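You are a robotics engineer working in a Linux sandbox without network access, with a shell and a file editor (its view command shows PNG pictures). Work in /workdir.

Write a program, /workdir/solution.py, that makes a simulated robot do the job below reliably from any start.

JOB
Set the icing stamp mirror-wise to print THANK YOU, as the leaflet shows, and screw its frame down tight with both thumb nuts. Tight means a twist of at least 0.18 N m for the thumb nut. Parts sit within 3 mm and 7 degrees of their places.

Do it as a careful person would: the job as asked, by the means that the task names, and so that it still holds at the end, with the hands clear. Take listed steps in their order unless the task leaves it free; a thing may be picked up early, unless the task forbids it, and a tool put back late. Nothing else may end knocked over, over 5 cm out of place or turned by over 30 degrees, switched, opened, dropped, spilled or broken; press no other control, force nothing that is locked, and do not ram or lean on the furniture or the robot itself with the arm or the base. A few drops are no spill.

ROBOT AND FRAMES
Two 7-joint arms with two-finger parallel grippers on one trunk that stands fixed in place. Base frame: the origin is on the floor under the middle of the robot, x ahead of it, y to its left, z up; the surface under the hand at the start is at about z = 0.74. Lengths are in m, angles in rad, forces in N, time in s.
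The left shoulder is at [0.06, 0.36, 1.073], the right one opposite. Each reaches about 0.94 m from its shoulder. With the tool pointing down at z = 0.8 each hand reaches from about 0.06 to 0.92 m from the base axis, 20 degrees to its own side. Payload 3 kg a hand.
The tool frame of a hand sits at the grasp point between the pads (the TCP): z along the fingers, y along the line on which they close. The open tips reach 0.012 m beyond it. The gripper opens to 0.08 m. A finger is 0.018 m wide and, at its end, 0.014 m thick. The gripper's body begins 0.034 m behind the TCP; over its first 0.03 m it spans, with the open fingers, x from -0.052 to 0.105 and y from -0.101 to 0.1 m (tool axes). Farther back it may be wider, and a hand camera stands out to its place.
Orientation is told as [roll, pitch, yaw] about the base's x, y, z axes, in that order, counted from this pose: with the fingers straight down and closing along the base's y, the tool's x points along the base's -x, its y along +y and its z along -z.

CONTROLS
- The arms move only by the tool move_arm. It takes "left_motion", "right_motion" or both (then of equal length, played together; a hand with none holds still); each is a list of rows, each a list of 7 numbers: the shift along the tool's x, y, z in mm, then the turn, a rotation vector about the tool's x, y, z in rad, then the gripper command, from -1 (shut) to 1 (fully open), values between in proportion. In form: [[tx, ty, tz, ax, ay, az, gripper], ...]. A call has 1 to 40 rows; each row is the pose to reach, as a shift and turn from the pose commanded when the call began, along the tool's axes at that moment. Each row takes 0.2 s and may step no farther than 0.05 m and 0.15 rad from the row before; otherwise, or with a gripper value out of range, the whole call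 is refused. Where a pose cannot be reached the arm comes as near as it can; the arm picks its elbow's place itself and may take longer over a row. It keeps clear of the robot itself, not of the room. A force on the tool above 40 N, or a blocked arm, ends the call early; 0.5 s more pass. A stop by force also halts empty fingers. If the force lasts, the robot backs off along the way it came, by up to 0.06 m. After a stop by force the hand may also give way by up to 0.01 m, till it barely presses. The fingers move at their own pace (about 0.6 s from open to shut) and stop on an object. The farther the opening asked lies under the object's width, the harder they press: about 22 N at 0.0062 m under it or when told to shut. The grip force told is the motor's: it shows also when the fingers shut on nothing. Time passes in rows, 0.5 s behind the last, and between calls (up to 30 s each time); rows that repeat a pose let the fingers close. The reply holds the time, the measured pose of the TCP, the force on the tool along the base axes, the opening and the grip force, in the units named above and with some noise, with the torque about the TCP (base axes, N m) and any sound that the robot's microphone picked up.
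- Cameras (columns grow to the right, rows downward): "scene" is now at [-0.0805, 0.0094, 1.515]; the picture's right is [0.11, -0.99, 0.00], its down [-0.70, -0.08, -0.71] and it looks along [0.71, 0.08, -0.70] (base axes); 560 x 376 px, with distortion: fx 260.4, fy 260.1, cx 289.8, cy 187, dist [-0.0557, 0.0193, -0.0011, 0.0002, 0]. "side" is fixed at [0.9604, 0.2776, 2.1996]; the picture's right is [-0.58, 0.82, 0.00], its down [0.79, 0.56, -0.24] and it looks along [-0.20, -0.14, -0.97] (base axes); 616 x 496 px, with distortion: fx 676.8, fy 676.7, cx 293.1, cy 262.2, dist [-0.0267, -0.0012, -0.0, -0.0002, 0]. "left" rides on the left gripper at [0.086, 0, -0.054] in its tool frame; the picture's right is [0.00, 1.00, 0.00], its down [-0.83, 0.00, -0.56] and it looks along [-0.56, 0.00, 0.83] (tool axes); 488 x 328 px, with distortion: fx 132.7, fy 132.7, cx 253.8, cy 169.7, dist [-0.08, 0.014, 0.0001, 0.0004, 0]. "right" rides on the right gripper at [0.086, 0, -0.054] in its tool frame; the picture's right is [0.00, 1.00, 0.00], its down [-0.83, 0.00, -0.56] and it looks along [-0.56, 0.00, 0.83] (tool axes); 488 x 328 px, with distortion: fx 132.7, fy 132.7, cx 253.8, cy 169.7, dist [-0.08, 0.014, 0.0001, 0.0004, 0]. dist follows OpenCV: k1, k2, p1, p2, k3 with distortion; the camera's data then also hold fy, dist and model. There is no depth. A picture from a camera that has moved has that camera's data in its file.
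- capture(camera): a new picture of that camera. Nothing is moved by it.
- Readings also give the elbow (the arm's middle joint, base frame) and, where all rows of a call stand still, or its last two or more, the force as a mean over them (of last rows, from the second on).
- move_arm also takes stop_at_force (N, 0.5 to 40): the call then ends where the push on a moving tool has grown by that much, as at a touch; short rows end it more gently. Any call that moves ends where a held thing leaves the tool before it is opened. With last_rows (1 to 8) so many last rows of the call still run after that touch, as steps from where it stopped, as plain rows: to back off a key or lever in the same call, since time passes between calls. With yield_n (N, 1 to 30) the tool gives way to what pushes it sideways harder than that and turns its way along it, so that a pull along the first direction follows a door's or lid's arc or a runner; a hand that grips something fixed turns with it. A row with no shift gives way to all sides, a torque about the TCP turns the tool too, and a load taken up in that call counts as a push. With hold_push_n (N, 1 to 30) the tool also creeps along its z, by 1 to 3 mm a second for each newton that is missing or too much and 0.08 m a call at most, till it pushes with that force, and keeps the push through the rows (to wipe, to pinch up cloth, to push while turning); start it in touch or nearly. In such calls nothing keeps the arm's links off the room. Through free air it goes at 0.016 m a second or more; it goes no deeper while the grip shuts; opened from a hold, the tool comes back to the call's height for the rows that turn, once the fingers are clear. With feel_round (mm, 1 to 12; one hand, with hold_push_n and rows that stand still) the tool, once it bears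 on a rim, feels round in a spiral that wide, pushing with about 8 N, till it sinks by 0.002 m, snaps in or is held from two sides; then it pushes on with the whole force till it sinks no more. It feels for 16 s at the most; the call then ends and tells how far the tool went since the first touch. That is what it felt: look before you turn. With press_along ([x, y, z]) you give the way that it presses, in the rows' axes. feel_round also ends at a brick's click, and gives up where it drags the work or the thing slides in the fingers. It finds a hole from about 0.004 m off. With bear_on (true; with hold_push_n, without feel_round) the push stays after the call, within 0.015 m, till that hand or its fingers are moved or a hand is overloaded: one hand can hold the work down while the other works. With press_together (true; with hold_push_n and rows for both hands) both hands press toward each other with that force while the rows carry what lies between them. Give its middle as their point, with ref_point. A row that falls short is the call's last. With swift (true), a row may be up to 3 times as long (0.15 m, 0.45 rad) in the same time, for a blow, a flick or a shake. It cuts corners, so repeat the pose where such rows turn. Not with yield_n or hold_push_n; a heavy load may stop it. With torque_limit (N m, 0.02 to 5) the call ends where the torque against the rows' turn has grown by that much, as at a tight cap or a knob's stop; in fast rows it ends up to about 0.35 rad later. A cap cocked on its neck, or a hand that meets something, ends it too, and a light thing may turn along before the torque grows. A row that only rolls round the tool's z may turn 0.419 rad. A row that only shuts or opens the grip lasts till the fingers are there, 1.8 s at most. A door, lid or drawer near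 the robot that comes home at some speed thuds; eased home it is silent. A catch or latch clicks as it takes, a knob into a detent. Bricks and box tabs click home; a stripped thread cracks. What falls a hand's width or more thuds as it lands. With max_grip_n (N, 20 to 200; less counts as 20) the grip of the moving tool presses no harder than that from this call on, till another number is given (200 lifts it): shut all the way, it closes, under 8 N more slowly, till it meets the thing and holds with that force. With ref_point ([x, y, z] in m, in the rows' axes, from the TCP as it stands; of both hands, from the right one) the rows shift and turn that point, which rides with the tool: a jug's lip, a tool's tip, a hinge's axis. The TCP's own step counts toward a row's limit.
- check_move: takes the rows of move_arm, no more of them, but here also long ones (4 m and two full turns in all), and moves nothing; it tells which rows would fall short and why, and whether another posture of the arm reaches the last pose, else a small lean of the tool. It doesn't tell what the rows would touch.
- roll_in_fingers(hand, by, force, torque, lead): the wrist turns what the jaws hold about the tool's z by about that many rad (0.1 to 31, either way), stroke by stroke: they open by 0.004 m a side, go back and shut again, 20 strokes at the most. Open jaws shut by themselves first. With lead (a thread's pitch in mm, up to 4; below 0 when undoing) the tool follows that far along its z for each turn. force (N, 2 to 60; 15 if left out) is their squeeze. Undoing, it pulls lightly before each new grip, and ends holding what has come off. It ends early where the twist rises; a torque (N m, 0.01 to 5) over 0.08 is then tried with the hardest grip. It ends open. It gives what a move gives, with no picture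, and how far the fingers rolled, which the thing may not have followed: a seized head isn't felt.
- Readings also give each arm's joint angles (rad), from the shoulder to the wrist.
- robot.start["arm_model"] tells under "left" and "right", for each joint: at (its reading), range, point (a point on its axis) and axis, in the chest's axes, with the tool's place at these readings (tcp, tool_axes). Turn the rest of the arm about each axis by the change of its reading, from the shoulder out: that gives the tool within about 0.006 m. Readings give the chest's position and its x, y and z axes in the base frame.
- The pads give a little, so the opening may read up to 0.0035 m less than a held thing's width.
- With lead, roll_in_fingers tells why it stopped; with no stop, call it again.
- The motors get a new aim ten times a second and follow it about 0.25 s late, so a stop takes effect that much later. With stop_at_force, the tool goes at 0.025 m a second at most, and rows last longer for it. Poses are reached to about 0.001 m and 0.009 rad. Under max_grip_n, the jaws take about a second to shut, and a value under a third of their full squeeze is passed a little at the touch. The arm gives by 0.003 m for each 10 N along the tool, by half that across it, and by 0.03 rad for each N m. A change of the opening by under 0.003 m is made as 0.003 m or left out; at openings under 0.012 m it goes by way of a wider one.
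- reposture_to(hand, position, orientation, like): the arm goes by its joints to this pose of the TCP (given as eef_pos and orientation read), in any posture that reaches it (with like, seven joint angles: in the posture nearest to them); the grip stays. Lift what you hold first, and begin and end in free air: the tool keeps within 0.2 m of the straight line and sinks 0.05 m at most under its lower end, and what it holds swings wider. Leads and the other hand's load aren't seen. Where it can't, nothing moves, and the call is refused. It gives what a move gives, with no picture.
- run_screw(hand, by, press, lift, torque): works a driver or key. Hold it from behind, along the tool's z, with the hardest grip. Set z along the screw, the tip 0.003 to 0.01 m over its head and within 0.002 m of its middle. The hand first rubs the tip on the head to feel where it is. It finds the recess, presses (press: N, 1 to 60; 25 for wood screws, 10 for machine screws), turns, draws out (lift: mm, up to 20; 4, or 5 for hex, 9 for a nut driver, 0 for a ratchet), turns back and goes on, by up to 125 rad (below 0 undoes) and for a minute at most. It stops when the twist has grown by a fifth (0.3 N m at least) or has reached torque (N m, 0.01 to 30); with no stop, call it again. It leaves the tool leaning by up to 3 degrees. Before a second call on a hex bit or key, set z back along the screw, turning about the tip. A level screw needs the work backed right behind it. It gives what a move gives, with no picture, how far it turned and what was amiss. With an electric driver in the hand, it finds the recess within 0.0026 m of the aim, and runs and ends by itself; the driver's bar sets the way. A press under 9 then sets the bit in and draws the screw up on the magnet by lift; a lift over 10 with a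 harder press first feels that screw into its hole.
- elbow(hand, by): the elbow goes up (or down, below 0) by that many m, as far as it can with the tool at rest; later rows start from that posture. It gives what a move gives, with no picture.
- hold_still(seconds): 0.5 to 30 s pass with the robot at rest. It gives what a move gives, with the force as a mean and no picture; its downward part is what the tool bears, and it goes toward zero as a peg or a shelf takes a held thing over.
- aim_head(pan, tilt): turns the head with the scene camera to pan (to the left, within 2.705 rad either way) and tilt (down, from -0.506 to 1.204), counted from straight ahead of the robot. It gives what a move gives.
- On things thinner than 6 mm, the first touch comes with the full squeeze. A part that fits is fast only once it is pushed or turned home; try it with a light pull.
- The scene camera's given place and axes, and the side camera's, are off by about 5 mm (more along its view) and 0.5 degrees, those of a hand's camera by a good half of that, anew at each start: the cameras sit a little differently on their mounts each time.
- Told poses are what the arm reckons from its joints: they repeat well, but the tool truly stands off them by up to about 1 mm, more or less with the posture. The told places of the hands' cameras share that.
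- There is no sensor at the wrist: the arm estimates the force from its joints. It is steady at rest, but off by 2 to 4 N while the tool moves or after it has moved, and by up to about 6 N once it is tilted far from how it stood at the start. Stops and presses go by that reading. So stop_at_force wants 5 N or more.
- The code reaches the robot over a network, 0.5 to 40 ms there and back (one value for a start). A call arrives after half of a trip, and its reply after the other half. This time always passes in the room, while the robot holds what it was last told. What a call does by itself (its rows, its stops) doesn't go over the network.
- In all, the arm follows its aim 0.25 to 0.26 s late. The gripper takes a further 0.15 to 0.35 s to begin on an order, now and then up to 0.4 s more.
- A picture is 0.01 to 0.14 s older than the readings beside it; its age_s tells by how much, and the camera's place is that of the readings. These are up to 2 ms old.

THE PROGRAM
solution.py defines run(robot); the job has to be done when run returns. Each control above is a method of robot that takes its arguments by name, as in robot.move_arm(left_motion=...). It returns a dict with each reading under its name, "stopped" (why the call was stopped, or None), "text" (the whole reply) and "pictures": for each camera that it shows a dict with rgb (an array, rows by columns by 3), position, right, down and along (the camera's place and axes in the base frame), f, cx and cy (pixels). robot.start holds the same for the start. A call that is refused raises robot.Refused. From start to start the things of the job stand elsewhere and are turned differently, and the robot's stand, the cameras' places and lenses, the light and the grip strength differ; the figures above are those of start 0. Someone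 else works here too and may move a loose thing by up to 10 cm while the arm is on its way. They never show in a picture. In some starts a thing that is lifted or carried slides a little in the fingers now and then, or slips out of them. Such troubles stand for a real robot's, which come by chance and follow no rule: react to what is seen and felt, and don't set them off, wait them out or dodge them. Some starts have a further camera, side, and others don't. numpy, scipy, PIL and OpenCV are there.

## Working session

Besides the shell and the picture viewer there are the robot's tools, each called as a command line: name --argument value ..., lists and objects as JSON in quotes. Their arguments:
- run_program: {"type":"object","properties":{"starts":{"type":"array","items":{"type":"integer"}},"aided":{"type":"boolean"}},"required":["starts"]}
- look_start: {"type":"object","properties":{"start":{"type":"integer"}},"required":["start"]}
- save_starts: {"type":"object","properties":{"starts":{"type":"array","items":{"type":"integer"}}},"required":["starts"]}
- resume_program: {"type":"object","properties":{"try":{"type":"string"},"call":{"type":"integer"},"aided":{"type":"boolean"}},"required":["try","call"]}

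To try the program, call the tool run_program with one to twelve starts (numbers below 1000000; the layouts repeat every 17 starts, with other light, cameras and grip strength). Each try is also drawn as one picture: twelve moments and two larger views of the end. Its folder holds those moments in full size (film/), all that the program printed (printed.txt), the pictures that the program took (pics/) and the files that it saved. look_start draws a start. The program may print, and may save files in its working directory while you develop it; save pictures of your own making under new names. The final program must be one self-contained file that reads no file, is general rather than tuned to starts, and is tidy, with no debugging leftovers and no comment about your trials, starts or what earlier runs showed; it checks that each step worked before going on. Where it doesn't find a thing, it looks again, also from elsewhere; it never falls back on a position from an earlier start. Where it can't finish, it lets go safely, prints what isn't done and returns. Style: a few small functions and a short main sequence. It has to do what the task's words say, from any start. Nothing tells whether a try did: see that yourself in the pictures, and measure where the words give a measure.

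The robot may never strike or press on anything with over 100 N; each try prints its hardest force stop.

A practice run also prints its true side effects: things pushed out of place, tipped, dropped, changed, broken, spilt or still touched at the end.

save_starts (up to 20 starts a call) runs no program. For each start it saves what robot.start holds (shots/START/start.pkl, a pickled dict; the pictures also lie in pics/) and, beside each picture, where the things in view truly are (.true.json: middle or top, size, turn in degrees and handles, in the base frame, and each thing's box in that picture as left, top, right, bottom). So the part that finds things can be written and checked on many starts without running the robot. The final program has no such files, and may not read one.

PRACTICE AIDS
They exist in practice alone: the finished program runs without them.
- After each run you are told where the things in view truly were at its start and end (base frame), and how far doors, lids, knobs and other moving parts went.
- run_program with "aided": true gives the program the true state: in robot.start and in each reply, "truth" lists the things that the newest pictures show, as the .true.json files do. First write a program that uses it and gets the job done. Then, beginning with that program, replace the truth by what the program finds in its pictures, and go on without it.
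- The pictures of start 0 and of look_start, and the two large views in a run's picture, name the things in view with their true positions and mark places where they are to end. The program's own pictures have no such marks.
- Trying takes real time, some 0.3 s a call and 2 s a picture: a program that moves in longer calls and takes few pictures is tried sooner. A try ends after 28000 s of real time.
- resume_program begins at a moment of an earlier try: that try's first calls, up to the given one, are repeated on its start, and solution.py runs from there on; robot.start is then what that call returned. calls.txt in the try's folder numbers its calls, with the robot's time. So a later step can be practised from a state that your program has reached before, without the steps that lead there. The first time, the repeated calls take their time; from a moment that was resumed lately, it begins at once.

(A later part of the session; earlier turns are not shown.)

```bash
cd /workdir && cat src/c_see.py
```

```text
# ---------------------------------------------------------------- seeing

def gradient(image):
    return (cv2.Sobel(image, -1, 1, 0) + 1j * cv2.Sobel(image, -1, 0, 1)) / 8


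class View:
    """A picture from a hand's camera. The mount holds that camera's measured error."""

    def __init__(self, picture, position, mount, blinds):
        self.rgb = np.asarray(picture["rgb"], np.float32)
        self.told = pose(position, np.array([picture[k] for k in ("right", "down", "along")]).T)
        self.focus = picture["f"], picture.get("fy", picture["f"])
        self.centre = complex(picture["cx"], picture["cy"])
        self.lens = picture.get("dist", np.zeros(5))
        self.mount, self.blinds, self.channels, self.slopes = mount, blinds, {}, {}

    @property
    def pose(self):
        return self.told @ step(self.mount)

    def project(self, points):
        """Where points appear, as column + 1j * row."""
        T = self.pose
        local = (points - T[:3, 3]) @ T[:3, :3]
        depth = np.maximum(local[..., 2], 1e-3)
        x, y = local[..., 0] / depth, local[..., 1] / depth
        k1, k2, p1, p2, k3 = self.lens
        r2 = x * x + y * y
        bend = 1 + r2 * (k1 + r2 * (k2 + r2 * k3))
        u = x * bend + 2 * p1 * x * y + p2 * (r2 + 2 * x * x)
        v = y * bend + 2 * p2 * x * y + p1 * (r2 + 2 * y * y)
        return self.focus[0] * u + 1j * self.focus[1] * v + self.centre

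    def holds(self, pixels, margin=4):
        rows, columns = self.rgb.shape[:2]
        return (pixels.real > margin) & (pixels.real < columns - margin) & (pixels.imag > margin) & (pixels.imag < 0.78 * rows)

    def channel(self, colour, blur):
        if (colour, blur) not in self.channels:
            self.channels[colour, blur] = cv2.GaussianBlur(self.rgb @ np.float32(colour), (0, 0), blur)
        return self.channels[colour, blur]

    def slope(self, colour, blur):
        """Which way a colour grows at each pixel, as a complex number that is about 1 long at an edge."""
        if (colour, blur) not in self.slopes:
            slope = gradient(self.channel(colour, blur))
            self.slopes[colour, blur] = slope / np.hypot(abs(slope), np.float32(2.5 / blur))
        return self.slopes[colour, blur]

    def plan(self, points):
        """The logarithm of the colours seen at a grid of points, and where they are in sight."""
        pixels = self.project(points)
        colours = cv2.remap(self.rgb, np.float32(pixels.real), np.float32(pixels.imag), cv2.INTER_LINEAR)
        return np.log(colours + 12), self.holds(pixels) & ~hidden(self.pose[:3, 3], points, self.blinds)


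def outline(view, edges, T):
    """How a part's edges should look at the pose(s) T: their pixels, their normals toward the
    brighter side, their length in pixels (0 where out of sight) and how sure that side is."""
    eye = (carry(inverse(T), view.pose[None, :3, 3]))
    sight = unit(eye - edges.points)
    first, second = (sight * edges.first).sum(-1), (sight * edges.second).sum(-1)
    pixels = view.project(carry(T, edges.points))
    tangent = (view.project(carry(T, edges.points + edges.along * MM)) - pixels) / MM
    normal = 1j * tangent / (abs(tangent) + 1e-9)
    across = np.cross(edges.along, sight)
    inward = -np.sign((across * (edges.first + edges.second)).sum(-1))
    rise_1, rise_2 = T[..., 2, :3] @ edges.first.T, T[..., 2, :3] @ edges.second.T
    crease = np.minimum(first, second) > 0
    shade = np.sign((across * (edges.first - edges.second)).sum(-1)) * (rise_1 - rise_2)
    side = np.where(crease, shade, inward)
    sure = np.where(crease, np.minimum(abs(shade), 1), 1)
    seen = (np.maximum(first, second) > 0.05) & view.holds(pixels) & ~hidden(eye, edges.points, edges.blinds)
    seen &= ~crease | ((edges.colour == LIGHT) & (np.minimum(first, second) > 0.25))
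    return pixels, normal * np.where(side < 0, -1, 1), abs(tangent) * edges.length * seen, sure


def find_edges(view, shape, T, radius, others):
    """Searches across each edge of a shape for the step in the picture."""
    found = []
    for edges in shape.parts:
        pixels, normal, length, sure = outline(view, edges, T)
        keep = (length > 0) & ~hidden(view.pose[:3, 3], carry(T, edges.points), view.blinds + others)
        offsets = np.arange(-radius - 0.75, radius + 0.8, 0.25)
        probes = pixels[keep, None, None] + normal[keep, None, None] * (offsets[:, None] + 1j * np.arange(-1, 2))
        profile = ndimage.map_coordinates(view.channel(edges.colour, 0.6), [probes.imag, probes.real],
                                          order=1, mode="nearest").mean(-1)
        slope = profile[:, 4:] - profile[:, :-4]
        slope = np.where(sure[keep, None] < 0.4, abs(slope), slope)
        peak = (slope[:, 1:-1] > slope[:, :-2]) & (slope[:, 1:-1] >= slope[:, 2:])
        merit = np.where(peak, slope[:, 1:-1], 0) * np.exp(-(offsets[3:-3] / radius) ** 2)
        best, index = merit.argmax(1), np.arange(len(merit))
        a, b, c = (slope[index, best + k] for k in range(3))
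        shift = offsets[3:-3][best] + 0.125 * np.clip((a - c) / np.minimum(a - 2 * b + c, -1e-6), -1, 1)
        weight = (merit.max(1) > 0) * b * b / (b * b + 25) * np.minimum(length[keep], 3) / 3
        found.append((edges.points[keep], pixels[keep] + shift * normal[keep], normal[keep], weight))
    return [np.concatenate(column) for column in zip(*found)]


def solve(residuals, weights, scale, slack):
    """A robust least-squares step. The slack tells how far each unknown is likely to be off."""
    base = residuals(np.zeros(len(slack)))
    jacobian = np.array([(residuals(0.01 * row) - base) / 0.01 for row in np.diag(slack)]).T
    change = np.zeros(len(slack))
    for _ in range(6):
        weight = weights / (1 + ((base + jacobian @ change) / scale) ** 2)
        change = -np.linalg.solve(jacobian.T @ (jacobian * weight[:, None]) + np.eye(len(slack)),
                                  jacobian.T @ (weight * base))
    return change * slack


FREE = np.array([0.01, 0.01, 0.01, 0.3, 0.3, 0.3])
FLAT = FREE * [1, 1, 0, 0, 0, 1]


def refine(views, shape, T, slack=FREE, others=(), radii=(4, 3, 2, 1.5)):
    """Fits a shape's pose to the edges in the views."""
    for radius in radii:
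        matches = [find_edges(view, shape, T, radius, list(others)) for view in views]

        def residuals(change):
            moved = T @ step(change)
            return np.concatenate([((view.project(carry(moved, points)) - pixels) / normal).real
                                   for view, (points, pixels, normal, _) in zip(views, matches)])

        T = T @ step(solve(residuals, np.concatenate([match[3] for match in matches]), radius / 4, slack))
    return T


def mount_error(views, poses):
    """How a camera truly sits on its hand, from the poses that the block seems to have in its views."""
    relative = [inverse(view.pose) @ T for view, T in zip(views, poses)]
    level = pose([*poses[0][:2, 3], BLOCK_TOP], spin(heading(poses[0])))

    def residuals(change):
        errors = [inverse(level @ step(change[6:])) @ view.told @ step(change[:6]) @ T
                  for view, T in zip(views, relative)]
        return np.concatenate([np.r_[E[:3, 3] / (0.4 * MM), rotvec(E[:3, :3]) / 0.002] for E in errors])

    return solve(residuals, 1, 3, np.r_[[2.5 * MM] * 3, [0.004] * 3, FLAT])[:6]


def plane(x_span, y_span, z, cell):
    x, y = np.meshgrid(np.arange(*x_span, cell), np.arange(*y_span, cell), indexing="ij")
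    return np.stack([x, y, np.full_like(x, z)], -1)


def spot_slab(views, colour, half, z):
    """Roughly where an oblong of a colour lies, with its long side across the robot."""
    cell = 4 * MM
    grid = plane((0.4, 1.0), (-0.56, 0.6), z, cell)
    plans = [view.plan(grid) for view in views]
    seen = sum(sight for _, sight in plans)
    tint = sum((colours @ colour) * sight for colours, sight in plans) / np.maximum(seen, 1)
    tint = np.float32(np.where(seen, tint, np.median(tint[seen > 0])))
    extent = np.hypot(*half) + 0.02
    offsets = plane((-extent, extent), (-extent, extent), 0, cell)
    best = -np.inf, None
    for yaw in np.radians(np.arange(-135, -44, 2.5)):
        outside = (abs(offsets @ spin(yaw))[..., :2] - half).max(-1)
        inner, outer = (outside < 0) & (outside > -0.016), (outside > 0) & (outside < 0.012)
        match = cv2.filter2D(tint, -1, np.float32(inner / inner.sum() - outer / outer.sum()))
        cell_index = np.unravel_index(match.argmax(), match.shape)
        if match[cell_index] > best[0]:
            best = match[cell_index], pose(grid[cell_index], spin(yaw))
    return best[1]


def agreement(views, shape, poses, shifts=np.zeros((1, 3)), blur=0.7):
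    """How well the edges in the views bear out each pose at each shift, from about 0 to 1."""
    def flat(pixels):
        return np.int32(np.round(pixels.imag) * slope.shape[1] + np.round(pixels.real))

    score, total = 0, 1e-9
    for view, edges in itertools.product(views, shape.parts):
        pixels, normal, length, sure = outline(view, edges, poses)
        centre = poses[0, :3, 3]
        moves = view.project(centre + shifts) - view.project(centre)
        slope = view.slope(edges.colour, blur)
        row, column = np.nonzero(length)
        spots, index = np.unique(np.round(pixels[row, column]), return_inverse=True)
        probes = flat(spots)[:, None] + flat(moves)
        field = slope.take(probes, mode="clip")
        for power, share in ((1, 0.6 * sure), (2, 1 - 0.6 * sure)):
            template = (length * share * normal.conj() ** power)[row, column].astype(np.complex64)
            score = score + (sparse.csr_matrix((template, (row, index)), (len(poses), len(spots))) @ field ** power).real
        total = total + length.sum(1, keepdims=True)
    return score / total


def directions(count):
    """Directions spread evenly over the sphere, from straight up to straight down."""
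    z, angle = np.linspace(1, -1, count), np.arange(count) * np.pi * (3 - 5 ** 0.5)
    return np.c_[np.sqrt(1 - z * z) * np.cos(angle), np.sqrt(1 - z * z) * np.sin(angle), z]


TILE_TURNS = np.array([rot(swing(UP, d)) @ spin(a) for d in directions(170) for a in np.arange(12) * np.pi / 12])
NUT_TURNS = np.array([rot(swing(UP, d)) for d in directions(300)[:165]])
CUBE_TURNS = [pose(rotation=rot(swing(UP, d)) @ spin(a)) for d in (*np.eye(3), *-np.eye(3)) for a in (0, np.pi / 2)]
NEAR = np.array(list(itertools.product(range(-8, 9, 2), range(-8, 9, 2), range(-9, 10, 3)))) * MM
WIDE = np.array(list(itertools.product(range(-21, 22, 3), range(-21, 22, 3), range(-8, 9, 4)))) * MM


def guesses(views, kind, turns, centre, shifts):
    """A thing's best place near a point for each of some attitudes, with its score, the best first."""
    scores = agreement(views, SHAPES[kind], pose(centre, turns), shifts, blur=1.6)
    return [(scores[k].max(), kind, pose(centre + shifts[scores[k].argmax()], turns[k]))
            for k in np.argsort(-scores.max(1))[:8]]


def best_fit(views, options, count, others):
    """Fits the most promising of some guesses and gives the best of them as merit, kind and pose."""
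    fits = [(kind, refine(views, SHAPES[kind], T, others=others, radii=(3, 2, 1.5)))
            for _, kind, T in sorted(options, key=lambda option: -option[0])[:count]]
    return max(((merit(views, kind, T), kind, T) for kind, T in fits), key=lambda fit: fit[0])


def busy_spots(views):
    """Where the views show edges of several directions close together, as small things have them."""
    grid = plane((0.46, 0.96), (-0.56, 0.6), BOARD_TOP + 8 * MM, 1.5 * MM)
    total, weights = 0, 1e-9
    for view in views:
        colours, sight = view.plan(grid)
        slope = gradient(cv2.GaussianBlur(colours[..., 0], (0, 0), 0.8))
        square = slope ** 2 / (abs(slope) ** 2 + 0.06 ** 2)
        edges, real, imaginary = (cv2.GaussianBlur(part.copy(), (0, 0), 6) for part in (abs(square), square.real, square.imag))
        ray = view.pose[:3, 3] - grid
        weight = cv2.erode(np.uint8(sight), np.ones((21, 21))) * np.maximum(unit(ray)[..., 2] - 0.55, 0) ** 2
        total, weights = total + weight * np.sqrt(abs(edges - np.hypot(real, imaginary))), weights + weight
    busy = total / weights * (weights > 0.03)
    peaks = (busy == ndimage.maximum_filter(busy, 15)) & (busy > 0.5)
    return grid[peaks][np.argsort(-busy[peaks])]


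def best_views(views, point, count):
    """The views that show a point from nearest by."""
    def distance(view):
        eye = view.pose[:3, 3]
        clear = view.holds(view.project(point), 25) and not hidden(eye, point + CORNERS * 0.015, view.blinds).any()
        return np.linalg.norm(eye - point) + (not clear)
    return [view for view in sorted(views, key=distance)[:count] if distance(view) < 1]


def ink_mismatch(views, T):
    """How far the colours in the views speak against a tile's letter being on the face that T says."""
    face = plane((-7 * MM, 8 * MM), (-7 * MM, 8 * MM), 0, 2 * MM)
    plain = np.concatenate([carry(turn, face + 10 * MM * UP) for turn in CUBE_TURNS[::2] if turn[2, 2] < 0.5])
    inked = face * [0.8, 0.9, 0] + 12.3 * MM * UP
    tints = []
    for points in (plain, inked):
        tints.append([])
        for view in views:
            colours, sight = view.plan(carry(T, points))
            sight &= ~hidden(view.pose[:3, 3], carry(T, points), placed(T, TILE_BOXES[:2]))
            tints[-1].extend((colours[..., 0] - colours[..., 2])[sight])
    stray, ink = (np.clip(abs(np.array(tint) - np.median(tints[0] or [0])) / 0.2 - 0.6, 0, 1) for tint in tints)
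    return (stray.sum() + np.maximum(0, 0.45 * len(ink) - ink.sum()) * 3) / max(len(stray) + len(ink), 1)


GLYPH_GRID = plane((-8.75 * MM, 9 * MM), (-8.75 * MM, 9 * MM), 12.5 * MM, 0.5 * MM)
GLYPHS = {name: cv2.GaussianBlur(cv2.resize(glyph_picture(name), (36, 36), interpolation=cv2.INTER_AREA) / 255, (0, 0), 1)
          for name in STROKES}


def likeness(views, glyph, T):
    """How much a tile's face looks like a glyph, in shade and in tint, in the view that faces it best."""
    view = max(views, key=lambda view: unit(view.pose[:3, 3] - T[:3, 3]) @ T[:3, 2])
    red, green, blue = view.plan(carry(T, GLYPH_GRID))[0].reshape(-1, 3).T
    tint = red - blue if glyph == "heart" else blue - red
    return np.mean([np.corrcoef(ink + 1e-6 * np.arange(len(ink)), GLYPHS[glyph].ravel())[0, 1] for ink in (-green, tint)])


def yellowness(views, T):
    """How yellow the views are where a nut would be, from 0 to 1."""
    body = carry(T, np.c_[ring(9 * MM, 12), np.zeros(12)])[None]
    return np.clip(2 * np.median([view.plan(body)[0] @ YELLOW for view in views]) - 0.8, 0, 1)


def merit(views, kind, T):
    fit = agreement(views, SHAPES[kind], T[None]).item()
    if kind == "cube":
        return fit
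    if kind == "nut":
        return fit * yellowness(views, T)
    return fit - ink_mismatch(views, T) + (1.5 * (likeness(views, kind, T) - 0.65) if kind in GLYPHS else 0)


def recognise(views, centre, shifts, others=()):
    """The nut or tile near a point. A tile whose glyph does not face up is of the kind "tile"."""
    nut = best_fit(views, guesses(views, "nut", NUT_TURNS, centre, shifts), 3, others)
    if nut[0] > 0.55:
        return nut
    cube = best_fit(views, guesses(views, "cube", TILE_TURNS, centre, shifts), 6, others)[2]
    loose = best_fit(views, [(0, "tile", cube @ turn) for turn in CUBE_TURNS], len(CUBE_TURNS), others)
    turns = spin(np.arange(36) * np.pi / 18)
    lying = [best_fit(views, guesses(views, "tile", turns @ rest, centre, shifts), 2, others) for rest in RESTS[1:]]
    if 0.2 < tilt(loose[2]) < 1.1:
        turns = np.concatenate([turns, loose[2][:3, :3] @ turns[::9]])
    standing = best_fit(views, [guess for glyph in GLYPHS for guess in guesses(views, glyph, turns, centre, shifts)[:3]], 12, others)
    return max([nut, loose, standing, *lying], key=lambda fit: fit[0])
```

```bash
cd /workdir && cat src/d_move.py src/e_plan.py
```

```text
# ---------------------------------------------------------------- moving

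CRUISE = 0.835  # With the grasp point this high, a hand and its load clear everything on the table.

# A shut hand in its tool frame.
FINGER = [box((-9.5, 9.5), (0, 14.5), (-8, 12.3)), box((-9.5, 9.5), (0, 27), (-40, -8))]
FINGERS = FINGER + placed(pose(rotation=spin(np.pi)), FINGER)
PALM = [box((-35, 35), (-102, 102), (-70, -34)), box((-54, -35), (-60, 60), (-80, -44))]
CAMERA = [box((35, 106), (-40, 40), (-85, -49))]
HAND_CORNERS = corners_of(FINGERS + PALM + CAMERA)


class Trouble(Exception):
    """A step did not work out."""


def tool(position, yaw=0.0, lean=(0, 0, 0)):
    return pose(position, rot(lean) @ spin(yaw) @ DOWN)


def lean_and_yaw(T):
    lean = swing(-UP, T[:3, 2])
    return lean, heading(rot(-lean) @ T[:3, :3] @ DOWN)


def raised(T, height=CRUISE):
    """Tool poses, lifted to where the whole hand is clear of the things on the table."""
    lowest = carry(T, HAND_CORNERS)[..., 2].min(-1)
    lift = np.maximum(np.maximum(height - T[..., 2, 3], 0.806 - lowest), 0)
    return moved(T, np.multiply.outer(lift, UP))


class Arm:
    """One arm with its gripper and camera."""

    def __init__(self, robot, name):
        self.robot, self.name, self.side = robot, name, 1 if name == "left" else -1
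        self.readings = robot.start
        self.shoulder = np.add(robot.start["chest position"], robot.start["arm_model"][name]["point"][1])
        self.eye = carry(inverse(self.at), robot.start["pictures"][name]["position"])
        self.home = tool([0.42, 0.4 * self.side, 1.08])
        self.aim, self.opening, self.mount = self.at, 0.08, np.zeros(6)

    def read(self, what):
        return self.readings[f"{self.name}_{what}"]

    @property
    def at(self):
        return pose(self.read("eef_pos"), Rotation.from_euler("xyz", self.read("orientation")).as_matrix() @ DOWN)

    def posture(self, T):
        """The wrist's centre and the last joint's angle at tool poses."""
        x, z = T[..., :3, 0], T[..., :3, 2]
        flange = T[..., :3, 3] - 0.207 * z
        offset = unit(np.cross(np.cross(z, flange - self.shoulder), z))
        roll = self.side * np.arctan2((z * np.cross(offset, x)).sum(-1), -(offset * x).sum(-1))
        return flange - 0.088 * offset, wrap(roll + np.pi / 4) - np.pi / 4

    def overreach(self, T):
        return np.maximum(np.linalg.norm(self.posture(T)[0] - self.shoulder, axis=-1) - 0.715, 0)

    def strain(self, T):
        """How far, in about mm, tool poses lie beyond what the arm can do."""
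        wrist, roll = self.posture(T)
        twisted = abs(roll + np.pi / 4) - 2.74 + 0.3 * np.hypot(T[..., 0, 2], T[..., 1, 2])
        return (self.overreach(T) + np.maximum(0.865 - wrist[..., 2], 0)) / MM + 100 * np.maximum(twisted, 0)

    def path(self, T):
        """Even steps to a pose, turning the way that the last joint allows."""
        (lean, yaw), (end_lean, end_yaw) = lean_and_yaw(self.aim), lean_and_yaw(T)
        joint = self.read("joint angles")[6]
        roll = self.side * (self.posture(T)[1] - joint - wrap(self.posture(self.aim)[1] - joint))
        turn, shift = roll + wrap(end_yaw - yaw - roll), T[:3, 3] - self.aim[:3, 3]
        count = 1 + int(max(np.linalg.norm(shift) / 0.035, np.hypot(np.linalg.norm(end_lean - lean), turn) / 0.125))
        share = np.arange(1, count + 1)[:, None] / count
        return tool(self.aim[:3, 3] + share * shift, yaw + share[:, 0] * turn, lean + share * (end_lean - lean))

    def play(self, poses, **options):
        """Moves through poses and tells whether it got to the last."""
        for first in range(0, len(poses), 22):
            steps = inverse(self.aim) @ poses[first:first + 22]
            rows = np.c_[steps[:, :3, 3] / MM, rotvec(steps[:, :3, :3]), np.full(len(steps), self.opening / 0.04 - 1)]
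            self.readings = self.robot.move_arm(**{f"{self.name}_motion": rows.tolist()}, **options)
            self.aim = self.aim @ steps[-1]
            if self.readings["stopped"] or apart(self.aim, self.at) > 0.008:
                self.aim = self.at
                return False
        return True

    def go(self, T, **options):
        return self.play(self.path(T), **options)

    def grip(self, opening):
        self.opening = opening
        self.play(self.aim[None])

    def rise(self):
        if self.aim[2, 3] < CRUISE - 0.015 and not self.go(raised(self.aim)):
            raise Trouble(f"the {self.name} hand was stopped as it rose: {self.readings['stopped']}")

    def travel(self, T):
        """Rises, goes across to a pose in free air and comes to rest there."""
        self.rise()
        poses = raised(self.path(T), 0)
        inward = unit((self.shoulder - poses[:, :3, 3]) * [1, 1, 0])
        poses[:-1, :3, 3] += (inward * self.overreach(poses)[:, None])[:-1]
        if not self.play(np.concatenate([poses, poses[[-1, -1]]])):
            raise Trouble(f"the {self.name} hand did not get to its place: {self.readings['stopped']}")
        if apart(self.aim, self.at) > 2 * MM:
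            self.settle(poses[-1], 2 * MM)

    def settle(self, T, tolerance=0.35 * MM):
        """Goes the short way to a pose and makes up for the arm's small misses."""
        self.go(T)
        for _ in range(3):
            if apart(T, self.at) > tolerance:
                self.aim = self.at
                self.go(T)

    def park(self):
        if apart(self.aim, self.home) > 0.02:
            self.travel(self.home)

    def look(self):
        picture = self.robot.capture(camera=self.name)["pictures"][self.name]
        fingers = [Box(moved(T, [0, np.sign(T[1, 3]) * self.read("width") / 2, 0]), half) for T, half in FINGERS]
        return View(picture, carry(self.at, self.eye), self.mount, placed(self.at, fingers + PALM))

    def look_at(self, point, yaw, beyond, height):
        """A view from about the pose that has the grasp point a little beyond a point."""
        turn, ease = (grid.ravel() for grid in np.meshgrid(np.arange(-2, 3) * 0.25, np.arange(20)))
        spots = [*point[:2], height] + beyond * spin(yaw + turn)[:, :, 0]
        outward = unit((spots - self.shoulder) * [1, 1, 0]) * ease[:, None]
        poses = raised(tool(spots - 0.004 * outward, yaw + turn, 0.03 * np.cross(outward, UP)), 0)
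        self.opening = 0.08
        self.travel(poses[np.argmin(10 * self.strain(poses) + ease + 20 * abs(turn))])
        return self.look()

    def look_round(self, point, stations, height):
        """Views of a point from several sides, each given by its turn from the arm's direction and the way beyond."""
        radial = np.arctan2(*(point - self.shoulder)[1::-1])
        nearer = self.read("joint angles")[6] > -1.5
        return [self.look_at(point, radial - self.side * turn, beyond, height)
                for turn, beyond in (stations if nearer else stations[::-1])]


# ---------------------------------------------------------------- planning a pick and a place

class Relief:
    """The height of everything on the table, with a small margin, as a map."""
    CELL, MARGIN = 1.5 * MM, 1.8 * MM
    GRID = plane((0.3, 1.15), (-0.75, 0.75), 2.0, CELL)

    def __init__(self, boxes):
        self.height = np.full(self.GRID.shape[:2], TABLE + self.MARGIN)
        for solid in boxes:
            window = tuple(slice(max(cells.min() - 3, 0), cells.max() + 4) for cells in self.cells(corners_of([solid])))
            enter, leave = crossing(solid, self.GRID[window], -UP, self.MARGIN)
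            self.height[window] = np.maximum(self.height[window], np.where(enter < leave, 2.0 - enter, 0))

    def cells(self, points):
        return tuple(np.clip(np.int32((points[..., k] - self.GRID[0, 0, k]) / self.CELL + 0.5), 0, size - 1)
                     for k, size in enumerate(self.GRID.shape[:2]))

    def clash(self, tools, openings):
        """The cost of how deep hands at these poses reach into something."""
        points = np.float32(HAND_POINTS + np.multiply.outer(openings, HAND_SPREAD))
        points = carry(np.float32(tools), points)
        depth = np.maximum((self.height[self.cells(points)] - points[..., 2]).max(-1), 0) / MM
        return 2 * depth + 0.5 * depth ** 2

    def free_spots(self):
        """Points on the board, and how much room there is round each."""
        bare = abs(self.height - BOARD_TOP - self.MARGIN) < MM
        room = cv2.distanceTransform(np.uint8(bare), cv2.DIST_L2, 5)[::8, ::8] * self.CELL
        return self.GRID[::8, ::8][room > 0.018] * [1, 1, 0] + BOARD_TOP * UP, room[room > 0.018]


def skin(solid, spacing):
    """Points on the faces of a box."""
    T, half = solid
    points = np.array(list(itertools.product(*(np.linspace(-1, 1, 2 + int(2 * size / spacing)) for size in half))))
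    return carry(T, points[abs(points).max(1) == 1] * half)


FINGER_SKINS = [skin(solid, spacing) for solid, spacing in zip(FINGERS, (5 * MM, 9 * MM) * 2)]
HAND_POINTS = np.concatenate(FINGER_SKINS + [skin(solid, 17 * MM) for solid in PALM + CAMERA])
HAND_SPREAD = np.zeros_like(HAND_POINTS)
HAND_SPREAD[:sum(map(len, FINGER_SKINS)), 1] = np.repeat([0.5, 0.5, -0.5, -0.5], list(map(len, FINGER_SKINS)))
PAD = np.array(list(itertools.product(np.linspace(-9, 9, 5), [0], np.linspace(-12, 12, 7)))) * MM
LEANS = np.radians(np.arange(-32, 49, 8))  # About the closing line; the camera goes up with them.

# How a small thing is handled: how far beyond the grasp point its middle lies when it is fitted, its widths
# along its axes, and the faces on which it can lie, each with the regrasps that it then still takes.
Handling = namedtuple("Handling", "depth widths faces regrasps")
TILE_HANDLING = Handling(10 * MM, np.array([20, 20, 23.5]) * MM,
                         np.array([UP, (1, 0, 0), (-1, 0, 0), (0, 0.98, -0.19), (0, -0.98, -0.19), -UP]), np.r_[0, 1, 1, 1, 1, 2])
NUT_HANDLING = Handling(9 * MM, np.array([26.8, 26.8, 11]) * MM, np.array([UP, -UP]), np.r_[0, 0])

Grasps = namedtuple("Grasps", "tool held opening width cost")
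Plan = namedtuple("Plan", "cost arm grasp release")


class Thing:
    """A loose tile or nut as it was last seen."""

    def __init__(self, merit, kind, T):
        self.merit, self.kind, self.pose = merit, kind, T

    @property
    def handling(self):
        return NUT_HANDLING if self.kind == "nut" else TILE_HANDLING

    @property
    def fitting_holds(self):
        """The two poses in the tool frame in which it can be fitted."""
        return pose(self.handling.depth * UP, DOWN @ spin([0, np.pi]))


def squared(thing, yaw):
    """How pads that close at a yaw square a thing up: by what angle, to what attitude, and along which of its axes."""
    closing, axes = spin(yaw)[:, 1], thing.pose[:3, :3]
    if thing.kind == "nut":
        z = axes[:, 2] * np.copysign(1, axes[2, 2])
        x = unit(np.cross(closing, z) + 1e-9)
        axes = np.c_[x, np.cross(z, x), z]
    k = np.argmax(abs(closing @ axes))
    turn = swing(axes[:, k] * np.sign(closing @ axes[:, k]), closing)
    return np.linalg.norm(turn), rot(turn) @ axes, k


def grasps_of(thing, relief):
    """The ways of taking a thing from above with the closing line level, each with its cost."""
    T, handling = thing.pose, thing.handling
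    level = T[:3, np.argmin(abs(T[2, :2]))] if thing.kind != "nut" or tilt(T) < 0.1 else np.cross(T[:3, 2], UP)
    lean, depth, shift, spare = (grid.ravel() for grid in np.meshgrid(
        LEANS, handling.depth + np.arange(-6, 7, 3) * MM, np.array([-5, 0, 5]) * MM, np.array([8, 13, 19]) * MM))
    found = []
    for yaw in np.arctan2(level[1], level[0]) + np.arange(32) * np.pi / 16:
        skew, axes, k = squared(thing, yaw)
        if skew > 0.5:
            continue
        tools = tool(T[:3, 3], yaw, np.outer(lean, spin(yaw)[:, 1])) @ pose(np.c_[shift, 0 * shift, -depth])
        held = inverse(tools) @ pose(T[:3, 3], axes)
        pad = carry(inverse(held), PAD)
        touch = (abs(pad) < handling.widths / 2).all(-1).mean(-1)
        on_flange = (thing.kind != "nut" and k == 1) * (pad[..., 2].min(-1) < -5 * MM)
        opening = handling.widths[k] + spare
        cost = 25 * skew ** 2 + abs(lean) + 3 * (k == 2) + 15 * on_flange - 0.1 * spare / MM + 2
        cost += 6 * (1 - touch) + 150 * np.maximum(0.17 - touch, 0) + relief.clash(tools, opening)
        found.append((tools, held, opening, np.full(len(cost), handling.widths[k]), cost))
    grasps = Grasps(*map(np.concatenate, zip(*found)))
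    return Grasps(*(column[grasps.cost < grasps.cost.min() + 60] for column in grasps))


def fitting_strain(arm, held, goals):
    return np.min([arm.strain(goal @ inverse(held)) for goal in goals], axis=0)


def plan_fitting(thing, grasps, goals, arms):
    """The best way of taking a thing straight to its place."""
    fits = np.min([abs(grasps.held - held).max((1, 2)) for held in thing.fitting_holds], axis=0) < 1e-4
    costs = np.array([grasps.cost + 1e3 * ~fits + 10 * (arm.strain(grasps.tool) + fitting_strain(arm, grasps.held, goals))
                      + 0.5 * rank for rank, arm in enumerate(arms)])
    a, g = np.unravel_index(costs.argmin(), costs.shape)
    return Plan(costs[a, g], arms[a], Grasps(*(column[g] for column in grasps)), None)


def best_spot(thing, relief, arm, release, grasp, goals, fitters):
    """Where on the board to let go of a thing, so that it is easily taken to its place from there."""
    spots, room = relief.free_spots()
    index, yaw = (grid.ravel() for grid in np.meshgrid(np.arange(len(spots)), np.arange(16) * np.pi / 8))
    stands, lying = pose(spots[index], spin(yaw)), release @ grasp.held
    upright = stands @ pose(lying[2, 3] * UP, rot(swing(lying[:3, 2], UP)) @ lying[:3, :3])
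    onward = np.min([fitter.strain(upright @ inverse(held)) + fitting_strain(fitter, held, goals)
                     + 0.1 * np.linalg.norm(spots[index] - fitter.shoulder, axis=1)
                     for fitter in fitters for held in thing.fitting_holds], axis=0)
    tools = stands @ moved(release, -lying[:3, 3] * [1, 1, 0])
    cost = 10 * arm.strain(tools) + onward + 0.02 * (np.maximum(0.05 - room[index], 0) / MM) ** 2
    short = np.argsort(cost + np.random.uniform(0, 3, len(cost)))[:1200]
    cost = cost[short] + relief.clash(tools[short], np.full(len(short), grasp.width + 16 * MM))
    return cost.min(), tools[short[cost.argmin()]]


def plan_regrasp(thing, grasps, relief, goals, arms, fitters):
    """The best way of putting a thing down on the board, turned toward upright and in easy reach."""
    best = Plan(np.inf, None, None, None)
    choices = []
    for lean, (rank, arm) in itertools.product(LEANS, enumerate(arms)):
        release = tool([0, 0, 0], 0, [0, lean, 0])
        lying = release @ grasps.held
        angles = np.arccos(np.clip(lying[:, 2, :3] @ thing.handling.faces.T, -1, 1))
        landing = (15 * thing.handling.regrasps + 8 * angles + 200 * np.maximum(angles - 0.56, 0)).min(1)
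        foot = -carry(lying, corners_of(SHAPES[thing.kind].boxes))[..., 2].min(1)
        height = np.maximum(foot, 2.2 * MM - carry(release, HAND_CORNERS)[:, 2].min())
        cost = grasps.cost + 10 * arm.strain(grasps.tool) + landing + abs(lean) + (height - foot) / MM + 0.5 * rank + 12
        g = cost.argmin()
        choices.append((cost[g], arm, Grasps(*(column[g] for column in grasps)), moved(release, height[g] * UP)))
    for cost, arm, grasp, release in sorted(choices, key=lambda choice: choice[0]):
        if cost < best.cost:
            extra, release = best_spot(thing, relief, arm, release, grasp, goals, fitters)
            best = min(best, Plan(cost + extra, arm, grasp, release), key=lambda plan: plan.cost)
    return best
```

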